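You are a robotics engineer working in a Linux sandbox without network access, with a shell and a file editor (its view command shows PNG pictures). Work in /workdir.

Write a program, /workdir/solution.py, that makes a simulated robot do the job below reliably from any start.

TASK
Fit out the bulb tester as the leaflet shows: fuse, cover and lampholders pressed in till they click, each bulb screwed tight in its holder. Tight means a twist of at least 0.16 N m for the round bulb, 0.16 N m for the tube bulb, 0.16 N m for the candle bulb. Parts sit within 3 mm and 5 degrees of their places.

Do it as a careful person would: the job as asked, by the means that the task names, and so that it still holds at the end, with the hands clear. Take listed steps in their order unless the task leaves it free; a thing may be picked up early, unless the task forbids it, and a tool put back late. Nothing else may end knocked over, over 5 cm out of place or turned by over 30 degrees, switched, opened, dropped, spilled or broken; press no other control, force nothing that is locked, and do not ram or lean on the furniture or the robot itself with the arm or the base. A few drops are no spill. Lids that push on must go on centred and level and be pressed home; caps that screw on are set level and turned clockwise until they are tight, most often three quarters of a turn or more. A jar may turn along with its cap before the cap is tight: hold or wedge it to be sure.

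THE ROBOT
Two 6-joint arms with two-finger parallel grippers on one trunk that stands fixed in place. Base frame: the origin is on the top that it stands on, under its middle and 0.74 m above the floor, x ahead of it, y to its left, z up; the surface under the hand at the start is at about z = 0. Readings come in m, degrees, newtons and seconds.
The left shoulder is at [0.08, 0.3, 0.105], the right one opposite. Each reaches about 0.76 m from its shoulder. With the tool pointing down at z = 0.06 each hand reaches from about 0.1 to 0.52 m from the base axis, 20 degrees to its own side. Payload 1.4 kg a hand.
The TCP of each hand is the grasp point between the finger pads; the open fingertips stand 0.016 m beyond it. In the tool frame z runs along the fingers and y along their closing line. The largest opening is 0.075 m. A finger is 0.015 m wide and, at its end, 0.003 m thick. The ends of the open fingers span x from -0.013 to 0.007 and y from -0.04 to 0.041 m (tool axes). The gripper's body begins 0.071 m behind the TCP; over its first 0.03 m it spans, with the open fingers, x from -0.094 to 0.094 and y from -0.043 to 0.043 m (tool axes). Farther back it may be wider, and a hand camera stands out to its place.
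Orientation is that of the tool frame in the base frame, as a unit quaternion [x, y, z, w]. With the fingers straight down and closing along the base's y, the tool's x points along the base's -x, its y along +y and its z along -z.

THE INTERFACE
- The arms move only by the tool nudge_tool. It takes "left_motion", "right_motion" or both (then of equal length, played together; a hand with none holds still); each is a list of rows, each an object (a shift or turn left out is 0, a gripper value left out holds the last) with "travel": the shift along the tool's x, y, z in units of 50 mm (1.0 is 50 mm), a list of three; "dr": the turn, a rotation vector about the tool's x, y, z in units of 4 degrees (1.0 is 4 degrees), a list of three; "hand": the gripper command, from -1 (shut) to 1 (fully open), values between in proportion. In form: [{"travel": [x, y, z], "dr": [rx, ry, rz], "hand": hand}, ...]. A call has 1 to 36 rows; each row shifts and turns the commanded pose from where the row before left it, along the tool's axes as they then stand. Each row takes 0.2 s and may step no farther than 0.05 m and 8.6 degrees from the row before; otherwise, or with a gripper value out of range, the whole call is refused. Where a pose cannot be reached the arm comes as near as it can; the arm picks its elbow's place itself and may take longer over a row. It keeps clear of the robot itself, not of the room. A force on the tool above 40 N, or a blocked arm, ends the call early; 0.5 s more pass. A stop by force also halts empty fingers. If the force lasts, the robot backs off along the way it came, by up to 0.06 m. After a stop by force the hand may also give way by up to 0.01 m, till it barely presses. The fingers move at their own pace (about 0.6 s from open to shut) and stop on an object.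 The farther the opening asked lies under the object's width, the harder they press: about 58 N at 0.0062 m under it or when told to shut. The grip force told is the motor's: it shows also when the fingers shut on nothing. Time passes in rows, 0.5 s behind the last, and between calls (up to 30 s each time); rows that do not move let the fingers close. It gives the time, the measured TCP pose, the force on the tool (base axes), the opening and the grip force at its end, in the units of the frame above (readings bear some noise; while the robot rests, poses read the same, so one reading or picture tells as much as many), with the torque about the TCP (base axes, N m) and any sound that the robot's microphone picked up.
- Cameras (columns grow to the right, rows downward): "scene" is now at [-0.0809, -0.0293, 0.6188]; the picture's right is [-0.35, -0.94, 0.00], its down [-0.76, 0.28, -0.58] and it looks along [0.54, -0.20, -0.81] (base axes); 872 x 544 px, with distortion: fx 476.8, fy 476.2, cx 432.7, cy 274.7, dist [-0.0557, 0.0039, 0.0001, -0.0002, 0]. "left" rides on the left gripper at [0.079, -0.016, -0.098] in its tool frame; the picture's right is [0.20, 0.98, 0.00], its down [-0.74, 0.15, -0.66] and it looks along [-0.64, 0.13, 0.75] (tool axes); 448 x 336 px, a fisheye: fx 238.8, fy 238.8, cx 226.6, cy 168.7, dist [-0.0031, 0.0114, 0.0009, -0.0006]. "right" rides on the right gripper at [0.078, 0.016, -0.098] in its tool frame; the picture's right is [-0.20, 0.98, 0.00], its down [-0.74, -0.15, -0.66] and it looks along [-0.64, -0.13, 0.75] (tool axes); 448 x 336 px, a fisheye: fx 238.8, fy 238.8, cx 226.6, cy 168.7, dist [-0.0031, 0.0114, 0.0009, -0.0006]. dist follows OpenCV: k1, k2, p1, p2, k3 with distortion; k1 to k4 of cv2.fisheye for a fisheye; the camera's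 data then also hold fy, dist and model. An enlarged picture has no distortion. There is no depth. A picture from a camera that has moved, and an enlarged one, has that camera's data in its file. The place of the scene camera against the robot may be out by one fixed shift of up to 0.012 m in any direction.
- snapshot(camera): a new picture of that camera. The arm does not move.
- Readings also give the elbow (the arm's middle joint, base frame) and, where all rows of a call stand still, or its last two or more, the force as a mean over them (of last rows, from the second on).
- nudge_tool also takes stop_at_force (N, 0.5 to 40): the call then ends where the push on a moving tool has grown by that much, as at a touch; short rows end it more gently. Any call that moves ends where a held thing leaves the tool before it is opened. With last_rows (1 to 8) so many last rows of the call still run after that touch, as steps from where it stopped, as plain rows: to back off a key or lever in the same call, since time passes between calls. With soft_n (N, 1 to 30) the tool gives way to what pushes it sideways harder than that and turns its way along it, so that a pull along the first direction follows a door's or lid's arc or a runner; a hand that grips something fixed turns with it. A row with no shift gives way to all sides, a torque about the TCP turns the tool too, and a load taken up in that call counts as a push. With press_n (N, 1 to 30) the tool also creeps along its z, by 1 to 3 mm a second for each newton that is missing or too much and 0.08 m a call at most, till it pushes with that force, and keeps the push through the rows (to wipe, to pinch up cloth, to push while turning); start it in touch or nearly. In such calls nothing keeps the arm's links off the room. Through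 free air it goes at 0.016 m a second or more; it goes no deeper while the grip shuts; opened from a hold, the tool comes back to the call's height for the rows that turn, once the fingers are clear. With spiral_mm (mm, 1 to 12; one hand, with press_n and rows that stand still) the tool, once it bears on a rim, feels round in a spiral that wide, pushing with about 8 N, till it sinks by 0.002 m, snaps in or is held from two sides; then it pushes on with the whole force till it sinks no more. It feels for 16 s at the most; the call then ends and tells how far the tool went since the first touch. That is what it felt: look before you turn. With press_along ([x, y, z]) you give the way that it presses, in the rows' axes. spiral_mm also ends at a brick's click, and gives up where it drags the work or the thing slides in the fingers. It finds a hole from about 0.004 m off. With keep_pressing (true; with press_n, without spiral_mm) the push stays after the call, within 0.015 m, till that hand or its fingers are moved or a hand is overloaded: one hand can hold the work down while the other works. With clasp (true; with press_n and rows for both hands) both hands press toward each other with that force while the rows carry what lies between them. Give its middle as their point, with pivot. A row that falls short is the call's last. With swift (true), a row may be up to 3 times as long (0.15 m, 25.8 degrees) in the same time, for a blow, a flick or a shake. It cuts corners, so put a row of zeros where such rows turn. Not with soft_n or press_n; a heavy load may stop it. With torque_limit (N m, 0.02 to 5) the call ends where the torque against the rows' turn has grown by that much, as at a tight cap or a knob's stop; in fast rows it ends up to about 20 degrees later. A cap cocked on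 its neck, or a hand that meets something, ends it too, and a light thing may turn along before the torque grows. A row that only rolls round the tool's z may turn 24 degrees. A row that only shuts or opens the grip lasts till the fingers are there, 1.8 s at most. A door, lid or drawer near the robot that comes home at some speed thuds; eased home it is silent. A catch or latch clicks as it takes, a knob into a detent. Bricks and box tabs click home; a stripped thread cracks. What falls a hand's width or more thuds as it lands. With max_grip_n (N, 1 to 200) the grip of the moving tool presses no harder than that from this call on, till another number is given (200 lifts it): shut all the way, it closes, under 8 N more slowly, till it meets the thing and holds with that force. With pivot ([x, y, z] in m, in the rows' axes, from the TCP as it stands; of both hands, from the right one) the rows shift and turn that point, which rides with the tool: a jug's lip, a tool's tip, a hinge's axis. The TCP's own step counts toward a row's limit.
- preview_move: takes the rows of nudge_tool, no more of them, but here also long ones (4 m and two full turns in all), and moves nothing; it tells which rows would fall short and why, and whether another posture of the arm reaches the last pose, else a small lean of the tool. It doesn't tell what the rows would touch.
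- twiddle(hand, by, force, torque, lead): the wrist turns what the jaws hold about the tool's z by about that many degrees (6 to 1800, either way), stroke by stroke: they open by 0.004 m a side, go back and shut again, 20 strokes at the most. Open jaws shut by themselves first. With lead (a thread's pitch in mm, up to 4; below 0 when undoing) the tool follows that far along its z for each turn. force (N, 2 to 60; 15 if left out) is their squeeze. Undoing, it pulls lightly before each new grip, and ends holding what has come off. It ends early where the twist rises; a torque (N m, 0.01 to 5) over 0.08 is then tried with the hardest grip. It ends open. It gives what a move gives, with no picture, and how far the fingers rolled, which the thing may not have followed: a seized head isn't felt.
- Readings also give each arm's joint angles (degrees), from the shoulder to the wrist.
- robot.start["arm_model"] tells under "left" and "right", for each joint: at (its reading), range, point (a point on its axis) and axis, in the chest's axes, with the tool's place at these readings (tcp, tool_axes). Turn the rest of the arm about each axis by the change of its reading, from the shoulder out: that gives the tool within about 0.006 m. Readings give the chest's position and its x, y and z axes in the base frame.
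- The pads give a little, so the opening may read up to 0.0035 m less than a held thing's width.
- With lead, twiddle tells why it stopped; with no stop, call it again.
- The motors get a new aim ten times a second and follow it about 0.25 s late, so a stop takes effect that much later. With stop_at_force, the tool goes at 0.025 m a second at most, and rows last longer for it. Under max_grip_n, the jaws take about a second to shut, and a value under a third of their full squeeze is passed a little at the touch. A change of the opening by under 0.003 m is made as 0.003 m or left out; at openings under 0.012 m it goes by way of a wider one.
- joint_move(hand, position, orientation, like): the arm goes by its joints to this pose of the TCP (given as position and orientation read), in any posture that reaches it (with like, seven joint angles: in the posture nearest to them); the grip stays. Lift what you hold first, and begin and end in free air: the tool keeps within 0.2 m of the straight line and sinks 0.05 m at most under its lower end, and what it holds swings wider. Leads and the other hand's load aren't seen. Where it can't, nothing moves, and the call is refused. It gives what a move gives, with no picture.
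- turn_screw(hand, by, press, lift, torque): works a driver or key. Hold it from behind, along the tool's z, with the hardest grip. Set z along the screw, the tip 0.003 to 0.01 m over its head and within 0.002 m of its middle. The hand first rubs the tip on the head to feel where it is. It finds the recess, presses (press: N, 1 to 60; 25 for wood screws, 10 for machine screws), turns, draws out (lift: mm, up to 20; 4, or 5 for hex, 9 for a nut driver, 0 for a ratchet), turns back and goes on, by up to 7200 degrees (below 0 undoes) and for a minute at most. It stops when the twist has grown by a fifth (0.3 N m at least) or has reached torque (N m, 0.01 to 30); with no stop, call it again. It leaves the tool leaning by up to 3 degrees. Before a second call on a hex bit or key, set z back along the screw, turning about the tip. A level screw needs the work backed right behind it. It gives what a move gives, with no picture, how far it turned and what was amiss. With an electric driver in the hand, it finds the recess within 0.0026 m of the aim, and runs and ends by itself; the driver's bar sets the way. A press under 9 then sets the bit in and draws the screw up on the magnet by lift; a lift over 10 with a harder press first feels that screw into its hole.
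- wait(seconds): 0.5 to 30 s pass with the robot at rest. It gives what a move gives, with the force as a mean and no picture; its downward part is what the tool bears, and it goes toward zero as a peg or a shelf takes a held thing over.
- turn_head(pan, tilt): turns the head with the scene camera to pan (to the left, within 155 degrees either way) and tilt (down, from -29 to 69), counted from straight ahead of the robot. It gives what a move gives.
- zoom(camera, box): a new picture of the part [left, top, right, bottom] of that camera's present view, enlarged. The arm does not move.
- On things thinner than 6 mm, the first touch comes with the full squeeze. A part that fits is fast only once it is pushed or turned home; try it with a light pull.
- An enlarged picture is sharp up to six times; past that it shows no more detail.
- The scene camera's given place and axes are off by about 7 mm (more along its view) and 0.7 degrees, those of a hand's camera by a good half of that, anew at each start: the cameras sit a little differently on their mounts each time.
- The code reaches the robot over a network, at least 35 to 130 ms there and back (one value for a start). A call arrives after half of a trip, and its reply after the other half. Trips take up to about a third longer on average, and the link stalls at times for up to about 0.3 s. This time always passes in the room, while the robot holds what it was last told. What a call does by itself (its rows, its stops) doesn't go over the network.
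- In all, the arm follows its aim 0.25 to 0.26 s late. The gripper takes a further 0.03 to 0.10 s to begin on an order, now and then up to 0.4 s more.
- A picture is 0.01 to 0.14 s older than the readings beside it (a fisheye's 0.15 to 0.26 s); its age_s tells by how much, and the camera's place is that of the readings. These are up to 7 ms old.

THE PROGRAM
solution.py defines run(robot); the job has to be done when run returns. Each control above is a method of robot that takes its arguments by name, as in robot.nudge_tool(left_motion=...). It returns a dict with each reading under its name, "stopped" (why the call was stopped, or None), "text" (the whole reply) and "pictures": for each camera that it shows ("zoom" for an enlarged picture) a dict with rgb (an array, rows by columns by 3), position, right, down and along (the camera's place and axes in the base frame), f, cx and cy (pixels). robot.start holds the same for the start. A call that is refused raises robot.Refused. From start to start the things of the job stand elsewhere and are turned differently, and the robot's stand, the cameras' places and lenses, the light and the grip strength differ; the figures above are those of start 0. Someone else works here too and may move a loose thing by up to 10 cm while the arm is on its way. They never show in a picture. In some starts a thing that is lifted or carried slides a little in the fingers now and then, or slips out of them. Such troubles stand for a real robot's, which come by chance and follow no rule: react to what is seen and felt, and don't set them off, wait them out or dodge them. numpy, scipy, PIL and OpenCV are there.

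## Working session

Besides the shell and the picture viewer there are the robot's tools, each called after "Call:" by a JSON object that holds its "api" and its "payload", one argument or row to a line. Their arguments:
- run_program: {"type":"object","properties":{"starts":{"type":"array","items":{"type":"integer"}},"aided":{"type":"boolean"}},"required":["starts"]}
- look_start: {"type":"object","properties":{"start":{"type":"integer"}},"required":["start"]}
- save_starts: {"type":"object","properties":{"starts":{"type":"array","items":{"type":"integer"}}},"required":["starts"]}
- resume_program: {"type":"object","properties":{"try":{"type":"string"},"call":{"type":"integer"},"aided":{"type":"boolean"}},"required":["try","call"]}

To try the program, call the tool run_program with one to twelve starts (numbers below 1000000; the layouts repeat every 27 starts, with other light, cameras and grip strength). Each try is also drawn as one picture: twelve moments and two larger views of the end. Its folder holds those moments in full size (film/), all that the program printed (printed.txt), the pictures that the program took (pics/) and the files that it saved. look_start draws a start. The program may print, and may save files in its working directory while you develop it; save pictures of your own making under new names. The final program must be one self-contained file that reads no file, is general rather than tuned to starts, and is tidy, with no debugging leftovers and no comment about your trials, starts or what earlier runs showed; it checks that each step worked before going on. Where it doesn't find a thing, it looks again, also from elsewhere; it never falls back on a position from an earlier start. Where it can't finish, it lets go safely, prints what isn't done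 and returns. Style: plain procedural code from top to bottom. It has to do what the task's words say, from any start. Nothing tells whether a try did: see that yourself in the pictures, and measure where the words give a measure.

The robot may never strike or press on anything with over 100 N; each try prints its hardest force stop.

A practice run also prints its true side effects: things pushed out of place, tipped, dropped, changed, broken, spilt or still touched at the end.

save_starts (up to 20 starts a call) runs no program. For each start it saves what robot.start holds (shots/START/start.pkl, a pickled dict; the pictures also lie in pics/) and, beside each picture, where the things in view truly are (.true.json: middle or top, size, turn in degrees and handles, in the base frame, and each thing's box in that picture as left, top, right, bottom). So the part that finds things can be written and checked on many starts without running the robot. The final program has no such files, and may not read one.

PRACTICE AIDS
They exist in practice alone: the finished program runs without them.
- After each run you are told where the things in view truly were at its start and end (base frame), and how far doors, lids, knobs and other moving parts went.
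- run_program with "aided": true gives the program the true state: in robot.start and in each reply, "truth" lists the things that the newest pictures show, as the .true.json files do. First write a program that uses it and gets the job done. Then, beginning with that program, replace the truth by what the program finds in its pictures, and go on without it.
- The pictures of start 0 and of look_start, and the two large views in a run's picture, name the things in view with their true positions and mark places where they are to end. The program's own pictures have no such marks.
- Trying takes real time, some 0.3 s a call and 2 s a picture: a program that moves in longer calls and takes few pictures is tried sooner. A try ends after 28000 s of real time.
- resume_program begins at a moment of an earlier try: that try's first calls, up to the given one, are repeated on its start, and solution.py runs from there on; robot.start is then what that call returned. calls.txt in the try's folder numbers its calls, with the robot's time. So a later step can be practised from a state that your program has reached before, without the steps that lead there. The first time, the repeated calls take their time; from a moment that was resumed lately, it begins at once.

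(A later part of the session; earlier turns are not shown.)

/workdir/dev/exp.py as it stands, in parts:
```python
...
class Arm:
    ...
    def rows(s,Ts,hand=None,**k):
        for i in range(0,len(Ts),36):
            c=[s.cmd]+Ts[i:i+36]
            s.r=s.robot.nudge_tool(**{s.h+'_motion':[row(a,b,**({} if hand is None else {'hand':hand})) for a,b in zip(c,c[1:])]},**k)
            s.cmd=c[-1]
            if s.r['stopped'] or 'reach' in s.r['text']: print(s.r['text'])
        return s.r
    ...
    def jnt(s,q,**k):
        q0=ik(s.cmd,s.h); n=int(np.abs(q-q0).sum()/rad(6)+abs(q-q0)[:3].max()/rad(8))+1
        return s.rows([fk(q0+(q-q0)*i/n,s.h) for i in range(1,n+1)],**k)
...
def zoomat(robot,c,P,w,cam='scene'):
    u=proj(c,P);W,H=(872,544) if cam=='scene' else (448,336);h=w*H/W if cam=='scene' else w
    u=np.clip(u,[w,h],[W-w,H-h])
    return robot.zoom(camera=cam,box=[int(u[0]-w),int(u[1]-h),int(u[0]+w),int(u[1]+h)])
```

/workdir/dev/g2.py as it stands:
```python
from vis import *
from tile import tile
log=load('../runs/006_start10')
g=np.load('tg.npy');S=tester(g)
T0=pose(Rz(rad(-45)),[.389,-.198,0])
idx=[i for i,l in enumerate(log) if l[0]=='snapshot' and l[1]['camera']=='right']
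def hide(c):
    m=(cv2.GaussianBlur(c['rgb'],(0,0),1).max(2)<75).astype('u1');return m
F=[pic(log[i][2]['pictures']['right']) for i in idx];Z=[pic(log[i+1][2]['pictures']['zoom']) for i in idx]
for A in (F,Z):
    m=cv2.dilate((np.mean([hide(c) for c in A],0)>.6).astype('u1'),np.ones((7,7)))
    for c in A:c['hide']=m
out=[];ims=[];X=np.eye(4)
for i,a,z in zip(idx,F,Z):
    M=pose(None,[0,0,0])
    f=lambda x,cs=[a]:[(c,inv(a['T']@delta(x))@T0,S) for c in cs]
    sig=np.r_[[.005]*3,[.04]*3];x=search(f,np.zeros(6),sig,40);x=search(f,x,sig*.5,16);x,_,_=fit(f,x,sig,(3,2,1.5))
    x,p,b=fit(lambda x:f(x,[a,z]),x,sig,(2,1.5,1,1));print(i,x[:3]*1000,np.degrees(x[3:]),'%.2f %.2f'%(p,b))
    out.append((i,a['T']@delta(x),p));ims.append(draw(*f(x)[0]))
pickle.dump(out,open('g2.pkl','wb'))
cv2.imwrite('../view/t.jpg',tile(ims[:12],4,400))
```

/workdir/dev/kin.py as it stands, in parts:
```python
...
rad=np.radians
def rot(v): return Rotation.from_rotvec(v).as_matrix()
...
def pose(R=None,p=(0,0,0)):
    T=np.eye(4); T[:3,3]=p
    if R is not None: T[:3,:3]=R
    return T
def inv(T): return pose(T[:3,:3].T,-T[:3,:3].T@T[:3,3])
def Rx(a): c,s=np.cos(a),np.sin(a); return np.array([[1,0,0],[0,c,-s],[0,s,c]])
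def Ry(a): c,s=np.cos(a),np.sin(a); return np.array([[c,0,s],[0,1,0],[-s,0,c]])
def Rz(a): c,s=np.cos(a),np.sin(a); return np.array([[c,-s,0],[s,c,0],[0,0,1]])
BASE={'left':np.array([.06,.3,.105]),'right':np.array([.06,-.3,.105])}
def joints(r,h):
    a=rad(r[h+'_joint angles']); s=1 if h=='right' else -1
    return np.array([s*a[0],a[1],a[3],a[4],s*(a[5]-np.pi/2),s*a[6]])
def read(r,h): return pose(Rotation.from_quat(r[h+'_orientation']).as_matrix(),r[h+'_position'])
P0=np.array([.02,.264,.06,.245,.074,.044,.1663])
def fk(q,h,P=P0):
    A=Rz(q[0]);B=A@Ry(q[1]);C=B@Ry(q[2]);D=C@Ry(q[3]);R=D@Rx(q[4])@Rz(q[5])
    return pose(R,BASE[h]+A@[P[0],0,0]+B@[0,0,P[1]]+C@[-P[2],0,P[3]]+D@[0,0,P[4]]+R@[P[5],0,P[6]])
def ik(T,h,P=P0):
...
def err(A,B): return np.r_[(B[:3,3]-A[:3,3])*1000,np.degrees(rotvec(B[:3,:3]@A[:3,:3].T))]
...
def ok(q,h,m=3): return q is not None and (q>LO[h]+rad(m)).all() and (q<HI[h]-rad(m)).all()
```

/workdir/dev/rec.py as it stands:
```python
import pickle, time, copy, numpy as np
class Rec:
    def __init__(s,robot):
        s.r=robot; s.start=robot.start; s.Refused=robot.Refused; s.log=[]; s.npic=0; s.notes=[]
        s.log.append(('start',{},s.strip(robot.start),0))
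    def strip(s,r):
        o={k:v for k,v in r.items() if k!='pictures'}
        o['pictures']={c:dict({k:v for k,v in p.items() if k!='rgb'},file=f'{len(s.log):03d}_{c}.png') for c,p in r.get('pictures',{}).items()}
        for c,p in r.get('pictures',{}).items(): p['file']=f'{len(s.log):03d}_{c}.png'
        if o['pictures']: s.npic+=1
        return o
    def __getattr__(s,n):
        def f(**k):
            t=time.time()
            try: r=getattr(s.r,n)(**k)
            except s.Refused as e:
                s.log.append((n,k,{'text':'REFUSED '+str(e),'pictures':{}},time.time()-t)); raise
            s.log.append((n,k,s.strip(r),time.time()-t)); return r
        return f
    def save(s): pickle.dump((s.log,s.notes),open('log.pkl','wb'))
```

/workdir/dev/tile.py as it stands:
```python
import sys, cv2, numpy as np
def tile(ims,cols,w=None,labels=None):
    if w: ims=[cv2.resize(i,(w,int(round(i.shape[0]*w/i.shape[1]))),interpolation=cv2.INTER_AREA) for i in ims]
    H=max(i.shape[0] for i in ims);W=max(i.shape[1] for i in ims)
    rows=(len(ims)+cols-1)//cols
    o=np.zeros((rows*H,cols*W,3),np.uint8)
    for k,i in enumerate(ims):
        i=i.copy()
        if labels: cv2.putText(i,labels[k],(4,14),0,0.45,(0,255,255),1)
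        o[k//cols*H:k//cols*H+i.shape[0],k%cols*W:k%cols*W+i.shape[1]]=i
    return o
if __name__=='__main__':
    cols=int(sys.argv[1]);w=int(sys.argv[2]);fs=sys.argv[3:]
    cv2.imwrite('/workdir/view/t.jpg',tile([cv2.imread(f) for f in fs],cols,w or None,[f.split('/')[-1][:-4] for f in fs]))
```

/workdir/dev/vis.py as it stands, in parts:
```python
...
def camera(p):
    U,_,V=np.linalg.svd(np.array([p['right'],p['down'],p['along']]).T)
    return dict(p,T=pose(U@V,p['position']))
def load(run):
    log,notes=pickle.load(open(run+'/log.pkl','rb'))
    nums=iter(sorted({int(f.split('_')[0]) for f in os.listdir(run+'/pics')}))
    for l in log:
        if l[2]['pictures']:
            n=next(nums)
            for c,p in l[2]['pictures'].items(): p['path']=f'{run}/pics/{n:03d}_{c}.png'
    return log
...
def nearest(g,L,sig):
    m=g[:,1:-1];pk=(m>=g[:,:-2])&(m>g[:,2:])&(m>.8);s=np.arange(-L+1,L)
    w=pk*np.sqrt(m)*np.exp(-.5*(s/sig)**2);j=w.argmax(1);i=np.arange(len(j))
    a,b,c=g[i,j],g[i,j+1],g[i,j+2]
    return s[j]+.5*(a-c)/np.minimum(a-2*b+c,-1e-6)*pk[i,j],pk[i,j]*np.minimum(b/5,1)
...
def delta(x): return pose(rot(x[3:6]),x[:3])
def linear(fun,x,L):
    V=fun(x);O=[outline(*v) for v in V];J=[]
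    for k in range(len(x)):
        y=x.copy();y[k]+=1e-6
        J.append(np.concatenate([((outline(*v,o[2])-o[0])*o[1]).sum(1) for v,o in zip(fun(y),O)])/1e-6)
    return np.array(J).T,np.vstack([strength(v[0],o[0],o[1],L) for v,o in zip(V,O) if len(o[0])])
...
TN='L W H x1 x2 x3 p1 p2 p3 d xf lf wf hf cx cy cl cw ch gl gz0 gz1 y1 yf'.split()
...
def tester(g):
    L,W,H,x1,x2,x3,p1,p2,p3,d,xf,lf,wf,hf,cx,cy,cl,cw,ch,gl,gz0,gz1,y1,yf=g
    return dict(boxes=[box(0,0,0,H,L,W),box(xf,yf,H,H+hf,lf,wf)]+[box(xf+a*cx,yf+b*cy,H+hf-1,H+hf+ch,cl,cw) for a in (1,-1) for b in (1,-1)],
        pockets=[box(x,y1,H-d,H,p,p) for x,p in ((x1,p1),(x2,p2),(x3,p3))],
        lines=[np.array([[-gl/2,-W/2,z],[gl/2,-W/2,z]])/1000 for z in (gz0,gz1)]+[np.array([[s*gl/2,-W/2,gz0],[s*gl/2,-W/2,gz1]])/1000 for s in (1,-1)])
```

View /workdir/view/t.jpg

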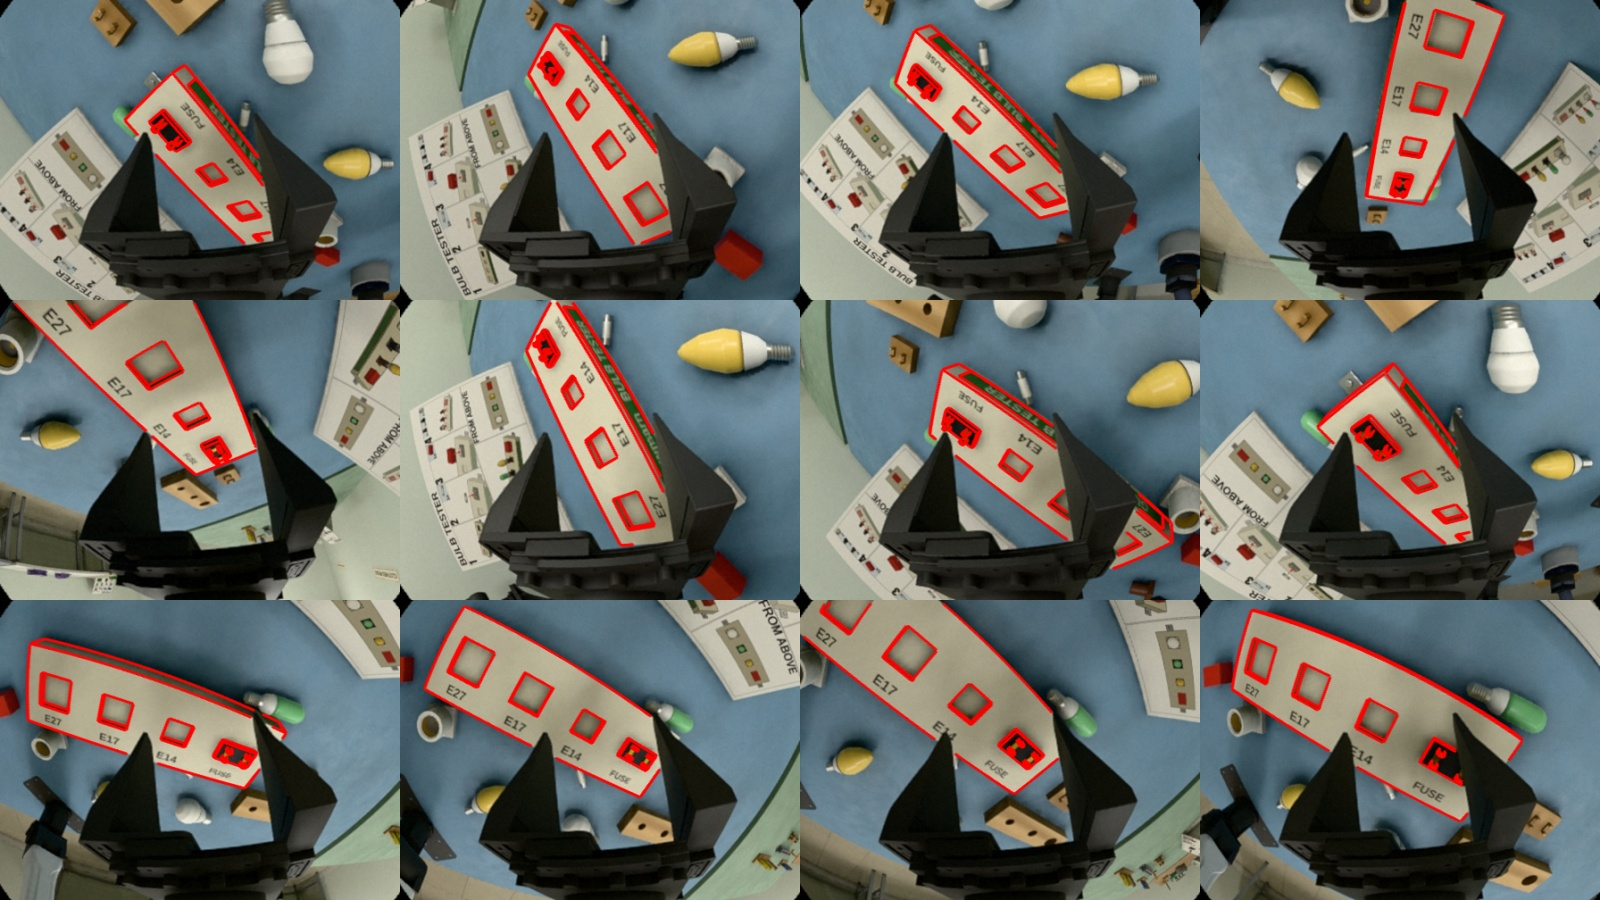

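```bash
cd /workdir/dev; cat > g3.py <<'E'
exec(open('g2.py').read().split('out=[]')[0])
out=pickle.load(open('g2.pkl','rb'));Ts=[o[1] for o in out]
g[TN.index('H')]=34;g[TN.index('gz0')]=5;g[TN.index('gz1')]=27
y=np.r_[g/1000,0,0,0,0,0,0]
def f(x,T,a,z):
    S=tester(x[6:-6]*1000);k=x[-6:]
    return [(dict(c,f=c['f']*(1+e[0]),fy=c.get('fy',c['f'])*(1+e[0]),cx=c['cx']+e[1]*c['f'],cy=c['cy']+e[2]*c['f']),inv(T@delta(x))@T0,S) for c,e in ((a,k[:3]),(z,k[3:]))]
for s in (3,2,1.5,1,1):
    Hs=np.eye(len(y))*1e4;Hs[0,0]=1e16;bs=np.zeros(len(y));keep=[];R=[]
    for k,(a,z) in enumerate(zip(F,Z)):
        if k in(3,7):continue
        L=int(2.5*s)+2;J,gg=linear(lambda x:f(x,Ts[k],a,z),np.r_[np.zeros(6),y],L);d,w=nearest(gg,L,s);R.append(np.median(abs(d[w>0])));w=w/(1+(d/s)**2)**2
        H=J.T@(J*w[:,None]);b=J.T@(w*d);A=np.linalg.inv(H[:6,:6]);Hs+=H[6:,6:]-H[6:,:6]@A@H[:6,6:];bs+=b[6:]-H[6:,:6]@A@b[:6];keep.append((k,A,H[:6,6:],b[:6]))
    dy=np.linalg.solve(Hs,bs);y+=dy
    for k,A,B,b in keep:Ts[k]=Ts[k]@delta(A@(b-B@dy))
print(np.mean(R),dict(zip(TN,(y*1000).round(2).tolist())),y[-6:]*1000)
pickle.dump([(o[0],T,o[2]) for k,(o,T) in enumerate(zip(out,Ts)) if k not in (3,7)],open('g3.pkl','wb'));np.save('tg2.npy',y[:-6]*1000)
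E
time python3 g3.py
cat > g4.py <<'E'
from vis import *
from scipy.optimize import least_squares
log=load('../runs/006_start10');out=pickle.load(open('g3.pkl','rb'));h='right'
rs=[log[i-1][2] for i,_,_ in out];Q=np.array([joints(r,h) for r in rs]);Ts=[o[1] for o in out]
r=least_squares(lambda P:np.concatenate([err(fk(q,h,P),read(r,h))[:3] for q,r in zip(Q,rs)]),P0);print('links',r.x*1000,r.fun.std());P=r.x
C=[camera(log[i][2]['pictures'][h])['T'] for i,_,_ in out]
Ms=[inv(fk(q,h,P))@c for q,c in zip(Q,C)];M=pose(Rotation.from_matrix([m[:3,:3] for m in Ms]).mean().as_matrix(),np.mean([m[:3,3] for m in Ms],0));print(M*1000,np.std([err(M,m) for m in Ms],0))
Q2=np.array([ik(c@inv(M),h,P) for c in C]);print(np.degrees(Q2-Q).std(0));Q=Q2
def frames(q):
    A=Rz(q[0]);B=A@Ry(q[1]);C=B@Ry(q[2]);D=C@Ry(q[3]);R=D@Rx(q[4])@Rz(q[5])
    o=np.cumsum([BASE[h],A@[P[0],0,0],B@[0,0,P[1]],C@[-P[2],0,P[3]],D@[0,0,P[4]],R@[0,0,.04],R@[0.01,0,.05]],0)
    return o,np.array([A[:,2],A[:,1],A[:,1],A[:,1],D[:,0],R[:,2]])
def grav(q):
    o,ax=frames(q);m=[0,1.4,1,.45,.35,.6];c=(o[1:]+o[:-1])/2;c[-1]=o[-1]
    return np.array([sum(np.cross(c[k]-o[j],[0,0,-9.8*m[k]])@ax[j] for k in range(j,6)) for j in range(6)])
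G=np.array([grav(q) for q in Q])
cmd=read(log[0][2],h);Qc={};Dr={}
for i,l in enumerate(log):
    if l[0]=='nudge_tool':
        for w in l[1]['right_motion']:
            p=cmd;cmd=cmd@pose(rot(rad(w['dr'])*4),np.array(w['travel'])*.05)
    if l[0]=='snapshot':Qc[i]=ik(cmd,h,P);Dr[i]=np.sign(Qc[i]-ik(p,h,P))
Dr=np.array([Dr[o[0]] for o in out]);Qc=np.array([Qc[o[0]] for o in out]);print('cmd err',np.degrees(Q-Qc).mean(0),np.degrees(Q-Qc).std(0))
def test(name,feats,show=0):
    def model(x):
        dq=x[9:15]+sum(f*x[15+6*k:21+6*k] for k,f in enumerate(feats))+0*Q
        W=pose(Rz(x[2]),[x[0],x[1],0]);return [(fk(q,h,P)@M@delta(x[3:9]),W@T) for q,T in zip(Q+dq,Ts)]
    def res(x): return np.r_[np.concatenate([err(a,b)*[1,1,1,3,3,3] for a,b in model(x)]),x*3]
    r=least_squares(res,np.zeros(15+6*len(feats)));x=r.x;e=np.array([err(a,b) for a,b in model(x)])
    print(name,'rms',e.std(0),'\n  W',x[:3]*1000,'mount',x[3:6]*1000,np.degrees(x[6:9]));print(np.degrees(x[9:]).reshape(-1,6))
    if show:
        dq=np.array([ik(b@inv(M@delta(x[3:9])),h,P) for a,b in model(x)])-Q;np.save('dq.npy',np.array([Q,dq,G,Dr]))
test('off',[],1);test('grav',[G]);test('grav+dir',[G,Dr]);test('g,sg',[G,np.tanh(G/.1)]);test('q',[Q]);test('g,q',[G,Q],1);test('g,sin',[G,np.sin(Q),np.cos(Q)])
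E
python3 g4.py
```

```text
0.19342951388343385 {'L': 340.0, 'W': 110.34, 'H': 29.48, 'x1': -124.99, 'x2': -40.13, 'x3': 39.88, 'p1': 45.04, 'p2': 38.09, 'p3': 31.98, 'd': 7.32, 'xf': 120.09, 'lf': 49.78, 'wf': 25.22, 'hf': 6.84, 'cx': 14.02, 'cy': 6.85, 'cl': 5.96, 'cw': 2.57, 'ch': 10.21, 'gl': 299.53, 'gz0': 4.76, 'gz1': 23.33, 'y1': 0.05, 'yf': 0.27} [ 8.83 -0.31  3.33  8.23  1.64  5.46]
links [ 20.02 263.81  59.77 245.15  73.69  44.02 166.14] 0.2030379167393638
[[-201.79 -738.63 -643.2    78.85]
 [ 979.43 -152.35 -132.33   15.56]
 [  -0.25 -656.67  754.18  -98.56]
 [   0.      0.      0.   1000.  ]] [0.2  0.19 0.23 0.06 0.05 0.04]
[0.03 0.05 0.06 0.06 0.03 0.04]
cmd err [-0.05  0.04 -0.07  0.12 -0.14  0.14] [0.18 0.34 0.32 0.4  0.25 0.29]
off rms [1.34 1.4  1.07 0.34 0.36 0.19] 
  W [ 5.05 13.97 -5.59] mount [ 9.99 -1.17 -9.67] [-0.7  -1.84  1.98]
[[ 0.35  0.24  0.31 -2.69  2.95  2.78]]
grav rms [1.26 1.34 1.05 0.33 0.31 0.17] 
  W [ 4.46 13.78 -3.78] mount [ 9.95 -1.64 -9.25] [-0.67 -1.89  1.89]
[[ 0.43  0.34  1.15 -2.58  2.95  2.74]
 [-0.   -0.02 -0.21  0.96  0.47  5.92]]
grav+dir rms [1.23 1.32 1.   0.32 0.33 0.13] 
  W [ 5.   13.92 -3.78] mount [ 9.89 -1.73 -9.17] [-0.67 -1.9   1.89]
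[[ 0.44  0.43  0.57 -2.54  2.94  2.75]
 [-0.   -0.02 -0.12  0.8   0.46  5.51]
 [-0.06  0.03  0.08 -0.03 -0.02  0.  ]]
g,sg rms [1.26 1.35 1.04 0.32 0.31 0.16] 
  W [ 4.45 13.81 -3.8 ] mount [ 9.97 -1.66 -9.27] [-0.65 -1.89  1.89]
[[ 0.44  0.18  0.59 -2.57  2.96  2.74]
 [-0.   -0.02 -0.22  0.63  0.1  -1.7 ]
 [-0.    0.18  0.59  0.11  0.12  0.81]]
q rms [1.25 1.37 1.11 0.32 0.31 0.16] 
  W [ 6.01 14.41 -4.35] mount [ 9.97 -1.87 -8.63] [-0.7  -1.94  1.92]
[[ 0.5   0.5  -0.97 -1.75  2.94  2.8 ]
 [-0.17  0.11  0.38 -0.52 -0.32 -0.06]]
g,q rms [1.22 1.33 1.05 0.31 0.32 0.16] 
  W [ 6.09 14.44 -4.32] mount [10.01 -2.17 -8.26] [-0.8  -1.89  1.94]
[[ 0.49  1.68 -0.94 -2.61  2.95  2.78]
 [ 0.   -0.23 -0.05  0.78 -2.    5.23]
 [-0.15  1.74  0.43  0.27 -1.37 -0.02]]
g,sin rms [1.2  1.25 1.13 0.27 0.3  0.19] 
  W [  8.49  14.84 -12.8 ] mount [10.02 -2.11 -8.36] [-0.79 -1.87  1.94]
[[ 1.01  0.78  0.5  -3.73  4.27  2.77]
 [ 0.   -0.23 -0.13  0.86 -2.71  4.09]
 [-0.5   1.88 -0.3   1.43 -2.01 -0.05]
 [-0.99  0.88 -0.37  0.33 -1.39  0.06]]
real	1m14.049s
user	1m32.836s
sys	0m0.160s
```

```bash
cd /workdir/dev; cat > g5.py <<'E'
exec(open('g4.py').read().split('def test')[0])
def chain(q,E):
    T=pose(None,BASE[h])
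    for k,(p,R) in enumerate([((0,0,0),Rz(q[0])),((P[0],0,0),Ry(q[1])),((0,0,P[1]),Ry(q[2])),((-P[2],0,P[3]),Ry(q[3])),((0,0,P[4]),Rx(q[4])),((0,0,0),Rz(q[5])),((P[5],0,P[6]),np.eye(3))]):
        T=T@pose(None,p)@E[k]@pose(R)
    return T
def test(name,mask,feats=[],show=0):
    mask=np.array(mask,bool).ravel();n=mask.sum()
    def model(x):
        e=np.zeros(42);e[mask]=x[:n];E=[delta(v) for v in e.reshape(7,6)]
        dq=sum(f*x[n+6*k:n+6+6*k] for k,f in enumerate(feats))+0*Q
        return np.array([err(chain(q,E),T@inv(M)) for q,T in zip(Q+dq,Ts)])
    r=least_squares(lambda x:np.r_[(model(x)*[1,1,1,3,3,3]).ravel(),x*10],np.zeros(n+6*len(feats)),loss='soft_l1');x=r.x;e=model(x)
    print(name,'rms',e.std(0),'med',np.median(abs(e),0)*1.48);v=np.zeros(42);v[mask]=x[:n]
    if show:print(v.reshape(7,6)*[1000,1000,1000,57.3,57.3,57.3]);print(np.degrees(x[n:]).reshape(-1,6))
    if show>1:print(np.c_[e,np.degrees(Q).round()])
m=np.zeros((7,6));m[0,[0,1,5]]=1;m[1:4,4]=1;m[4,3]=1;m[5,5]=1;m[6]=1
test('off',m,[],2);test('off+g',m,[G],1);m[0]=1;test('base',m,[G]);test('full',np.ones(42),[G],1)
E
python3 g5.py | tail -n +8
```

```text
off rms [0.94 0.94 0.82 0.33 0.38 0.17] med [0.67 0.82 0.54 0.2  0.16 0.2 ]
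[[ -2.39 -12.72   0.     0.     0.     0.51]
 [  0.     0.     0.     0.     0.03   0.  ]
 [  0.     0.     0.     0.     0.93   0.  ]
 [  0.     0.     0.     0.    -3.17   0.  ]
 [  0.     0.     0.     2.87   0.     0.  ]
 [  0.     0.     0.     0.     0.     2.67]
 [  4.95   6.65  -9.27   0.22  -0.63   2.65]]
[]
[[   0.45   -0.9    -0.15    0.07    0.18   -0.03    1.     -4.    114.     51.     -2.   -108.  ]
 [   0.33    1.05   -0.9     0.06   -0.43   -0.3    57.     -2.    119.     70.     43.    -40.  ]
 [  -1.38    0.28    0.6    -0.24   -0.02    0.     19.    -25.    127.     57.      5.    -84.  ]
 [  -0.83   -0.55   -0.28    0.15   -0.01    0.14   24.      9.     95.     66.     12.     75.  ]
 [   0.58    0.17   -0.58   -0.32   -0.21   -0.26   55.    -15.    138.     44.     43.    -56.  ]
 [  -0.24    0.77    0.01   -0.1     0.08    0.03   22.     -4.    120.     48.     22.    -65.  ]
 [  -0.46   -0.67    0.62    0.07   -0.09   -0.06   12.     27.     69.     82.     -5.    106.  ]
 [  -1.3     0.52    0.36    0.08   -0.06    0.13    3.      2.    102.     60.    -18.     89.  ]
 [  -0.37   -0.29    0.31    0.11   -0.03    0.02    4.     17.     88.     68.    -10.     76.  ]
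 [   1.23    0.72   -0.38    0.1    -0.02    0.09   -5.     29.     81.     77.    -26.     88.  ]
 [  -0.58   -0.69    0.06    0.09    0.08   -0.13   19.    -12.    122.     53.     16.    -40.  ]
 [   4.31    4.01    3.32   -1.41    1.99    0.2   -15.     -6.    119.     45.    -40.     70.  ]
 [   0.58    0.16   -0.9    -0.59    0.26    0.03   19.     12.     93.     71.     -8.     92.  ]
 [   0.87    0.9     0.23    0.23    0.04    0.25   17.     24.     79.     83.      6.     33.  ]
 [  -0.14    0.75   -0.43   -0.48    0.01    0.1    13.     10.    100.     69.    -22.    100.  ]
 [   0.88   -0.53   -0.12    0.41   -0.28   -0.1    17.     18.     84.     83.      8.     -7.  ]
 [  -0.61   -0.55    0.41    0.08    0.06   -0.09   17.     -3.    109.     67.      8.    -41.  ]
 [   1.38    0.43   -1.14    0.29   -0.38   -0.32   31.     26.     88.     80.     33.    -22.  ]
 [   0.45   -0.5    -2.35   -0.58    0.65    0.13   38.     14.     97.     67.     25.    101.  ]
 [  -0.2     0.19    0.31    0.31    0.06    0.09   -5.     22.     75.     81.    -29.     90.  ]
 [   0.38   -0.7    -0.71   -0.02   -0.05   -0.21   25.     22.     85.     78.      1.    105.  ]
 [   0.05    1.18   -1.19    0.14   -0.34   -0.3    60.      6.    111.     79.     37.    -12.  ]
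 [   0.55    0.48    0.04   -0.13    0.03    0.23   48.    -29.    149.     39.     48.    -43.  ]
 [  -0.61    0.36    0.64    0.26    0.13    0.19    8.      3.     98.     73.     10.    -42.  ]
 [   0.42   -1.      0.69   -0.36   -0.19   -0.15   10.      5.    106.     71.    -13.    -71.  ]
 [  -0.23   -1.15    0.08    0.3     0.12    0.12   19.      7.    102.     64.      9.     26.  ]
 [  -0.01   -1.21   -0.09   -0.14   -0.01   -0.06   54.    -32.    142.     54.     35.    -24.  ]
 [  -0.66    0.18    0.4     0.13    0.13    0.17    5.    -11.    117.     56.      4.    -58.  ]
 [   0.98   -0.19    0.31   -0.03   -0.17   -0.13   20.     13.     96.     73.      7.    -80.  ]
 [  -0.38   -0.68   -0.32    0.16   -0.44    0.21   16.     10.     95.     78.    -21.     46.  ]
 [  -0.08   -0.67   -0.37    0.04    0.      0.04   26.     19.     86.     78.      9.     66.  ]
 [  -0.13    0.46   -0.32    0.02   -0.37   -0.32   35.      7.     98.     82.     30.    -47.  ]
 [  -0.2     1.1     0.02    0.14   -0.21    0.07   26.      9.     93.     83.     18.    -31.  ]
 [  -0.89   -0.29    0.23   -0.02    0.02    0.13   19.    -16.    119.     64.      6.    -42.  ]
 [  -0.74   -1.18   -0.5     0.09    0.06    0.06   19.    -24.    132.     51.      6.    -30.  ]
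 [  -0.03    0.56    0.36    0.17   -0.07    0.11   13.     14.     88.     80.      7.    -36.  ]
 [  -0.02   -0.29    0.02   -0.25   -0.14   -0.28   29.      5.    106.     70.     11.    -52.  ]
 [  -0.03    0.24    0.59    0.14    0.14    0.2     6.      5.     94.     75.      6.    -95.  ]]
off+g rms [0.86 0.87 0.77 0.32 0.33 0.16] med [0.53 0.75 0.52 0.24 0.15 0.14]
[[ -2.51 -12.83   0.     0.     0.     0.53]
 [  0.     0.     0.     0.    -0.05   0.  ]
 [  0.     0.     0.     0.     1.54   0.  ]
 [  0.     0.     0.     0.    -3.     0.  ]
 [  0.     0.     0.     2.86   0.     0.  ]
 [  0.     0.     0.     0.     0.     2.66]
 [  4.93   6.68  -8.25   0.27  -0.58   2.64]]
[[ 0.    0.01 -0.18  0.88  0.24  3.39]]
base rms [0.77 0.87 0.54 0.31 0.34 0.13] med [0.38 0.7  0.25 0.14 0.17 0.14]
full rms [0.61 0.73 0.57 0.3  0.33 0.13] med [0.4  0.68 0.32 0.11 0.15 0.15]
[[ -0.55 -15.25  -1.31  -0.28  -1.45   0.27]
 [ -0.89   0.61  -1.37   0.37  -0.83   0.27]
 [  3.85   0.61  -1.28   0.28  -0.89   0.12]
 [  1.32   0.59   1.65   0.08  -0.91   0.23]
 [ -0.77   0.59   0.04   1.57  -0.91  -0.53]
 [ -0.77  -1.18  -3.36   1.57   0.25   2.89]
 [  5.35   6.96  -3.33   0.14  -0.44   2.87]]
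[[-0.    0.12  0.32  1.04  1.61  1.88]]
```

```bash
cd /workdir
cat > solution.py <<'E'
import sys,os; sys.path.insert(0,'/workdir/dev')
from exp import *
def run(robot):
    robot=Rec(robot)
    try: main(robot)
    finally: robot.save()
def main(robot):
    A=Arm(robot,'right');c=robot.start['pictures']['scene']
    A.jnt(rad([-60,5,95,70,0,0]))
    for t in robot.start['truth']:
        if t['name']!='leaflet': zoomat(robot,c,t['centre'],80 if 'block' in t['name'] else 50)
    A.jnt(rad([60,5,95,70,0,0]))
    for hand in (1,.3,-.4,-1,1):
        A.rows([A.cmd]*2,hand=hand);robot.snapshot(camera='right');robot.zoom(camera='right',box=[120,90,330,300])
    for p,z,x in [([.15,0,.25],[0,1,0],[1,0,0]),([.15,0,.25],[0,1,0],[-1,0,0]),([.15,0,.25],[0,1,0],[.3,0,-1]),([.15,0,.25],[0,1,0],[-1,0,-.6]),([.2,0,.15],[0,.3,-1],[-1,-.2,0]),([.2,0,.15],[0,.3,-1],[0,-1,0]),([.2,0,.15],[0,.3,-1],[1,-.3,0])]:
        z=np.array(z)/np.linalg.norm(z);y=np.cross(z,x);y/=np.linalg.norm(y);T=pose(np.array([np.cross(y,z),y,z]).T,p);q=ik(T,'right');print(np.degrees(q))
        if not ok(q,'right'):continue
        A.jnt(q,hand=0);robot.wait(seconds=.5);robot.snapshot(camera='scene');zoomat(robot,c,T[:3,3]-.04*z,140)
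E
```

```text
(no output)
```

Call:
{"api": "run_program", "payload": {
  "starts": [10],
  "aided": true
}}

```text
start 10: the program ran to its end; ended at 85 s after 58 calls; force stops 0; side effects: none; picture: runs/007_start10/film.png
truly, at the start (base frame, m): white lampholder middle [0.216, -0.149, 0.022], turned 62.0 degrees; round bulb middle [0.36, -0.391, 0.019], turned -123.0 degrees; black lampholder middle [0.191, 0.157, 0.022], turned -41.0 degrees; tube bulb middle [0.539, -0.235, 0.014], turned 54.0 degrees; brown lampholder middle [0.239, 0.077, 0.015], turned -4.0 degrees; candle bulb middle [0.234, -0.284, 0.017], turned -103.0 degrees; cartridge fuse middle [0.386, -0.293, 0.005], turned -90.0 degrees; fuse cover middle [0.164, -0.053, 0.014], turned -20.0 degrees; fuse cradle middle [0.566, -0.396, 0.012], turned -45.0 degrees; bulb block middle [0.509, -0.467, 0.012], turned -45.0 degrees; leaflet middle [0.644, -0.015, 0.133], turned -53.0 degrees
truly, at the end (base frame, m): white lampholder middle [0.216, -0.149, 0.022], turned 62.0 degrees; round bulb middle [0.36, -0.391, 0.019], turned -123.0 degrees; black lampholder middle [0.191, 0.157, 0.022], turned -41.0 degrees; brown lampholder middle [0.239, 0.077, 0.015], turned -4.0 degrees; candle bulb middle [0.234, -0.284, 0.017], turned -103.0 degrees; fuse cover middle [0.164, -0.053, 0.014], turned -20.0 degrees; leaflet middle [0.644, -0.015, 0.133], turned -53.0 degrees
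[ 71.01 -50.54 159.48 -18.95 -18.99 -90.  ]
[ 44.94 -33.43 154.56 -31.14 -45.06  90.  ]
[ 59.95 -46.57 149.05 -12.48 -30.05 -16.7 ]
[ 46.31 -36.6  150.48 -23.88 -43.69  59.04]
[54.84  6.27 93.83 66.12 -9.52 45.15]
[ 64.56   7.79  89.87  67.18  -7.09 -24.49]
[ 69.68  -2.27 102.57  63.99  -5.73 -93.5 ]
```

```bash
cd /workdir/runs/007_start10; cat printed.txt | head -20; cd pics; ls *.png | tr '\n' ' '; python3 /workdir/dev/tile.py 3 600 $(ls *zoom.png | tail -9); python3 -c "
import cv2,numpy as np
i=cv2.imread('/workdir/view/t.jpg');cv2.imwrite('/workdir/view/t.jpg',(255*(i/255)**.55).astype('u1'))"
```

```text
[ 71.01 -50.54 159.48 -18.95 -18.99 -90.  ]
[ 44.94 -33.43 154.56 -31.14 -45.06  90.  ]
[ 59.95 -46.57 149.05 -12.48 -30.05 -16.7 ]
[ 46.31 -36.6  150.48 -23.88 -43.69  59.04]
[54.84  6.27 93.83 66.12 -9.52 45.15]
[ 64.56   7.79  89.87  67.18  -7.09 -24.49]
[ 69.68  -2.27 102.57  63.99  -5.73 -93.5 ]
000_left.png 000_right.png 000_scene.png 003_zoom.png 004_zoom.png 005_zoom.png 006_zoom.png 007_zoom.png 008_zoom.png 009_zoom.png 010_zoom.png 011_zoom.png 012_zoom.png 016_right.png 017_zoom.png 019_right.png 020_zoom.png 022_right.png 023_zoom.png 026_right.png 027_zoom.png 029_right.png 030_zoom.png 036_scene.png 037_zoom.png 042_scene.png 043_zoom.png 047_scene.png 048_zoom.png 052_scene.png 053_zoom.png 058_scene.png 059_zoom.png 062_scene.png 063_zoom.png 067_scene.png 068_zoom.png 
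```

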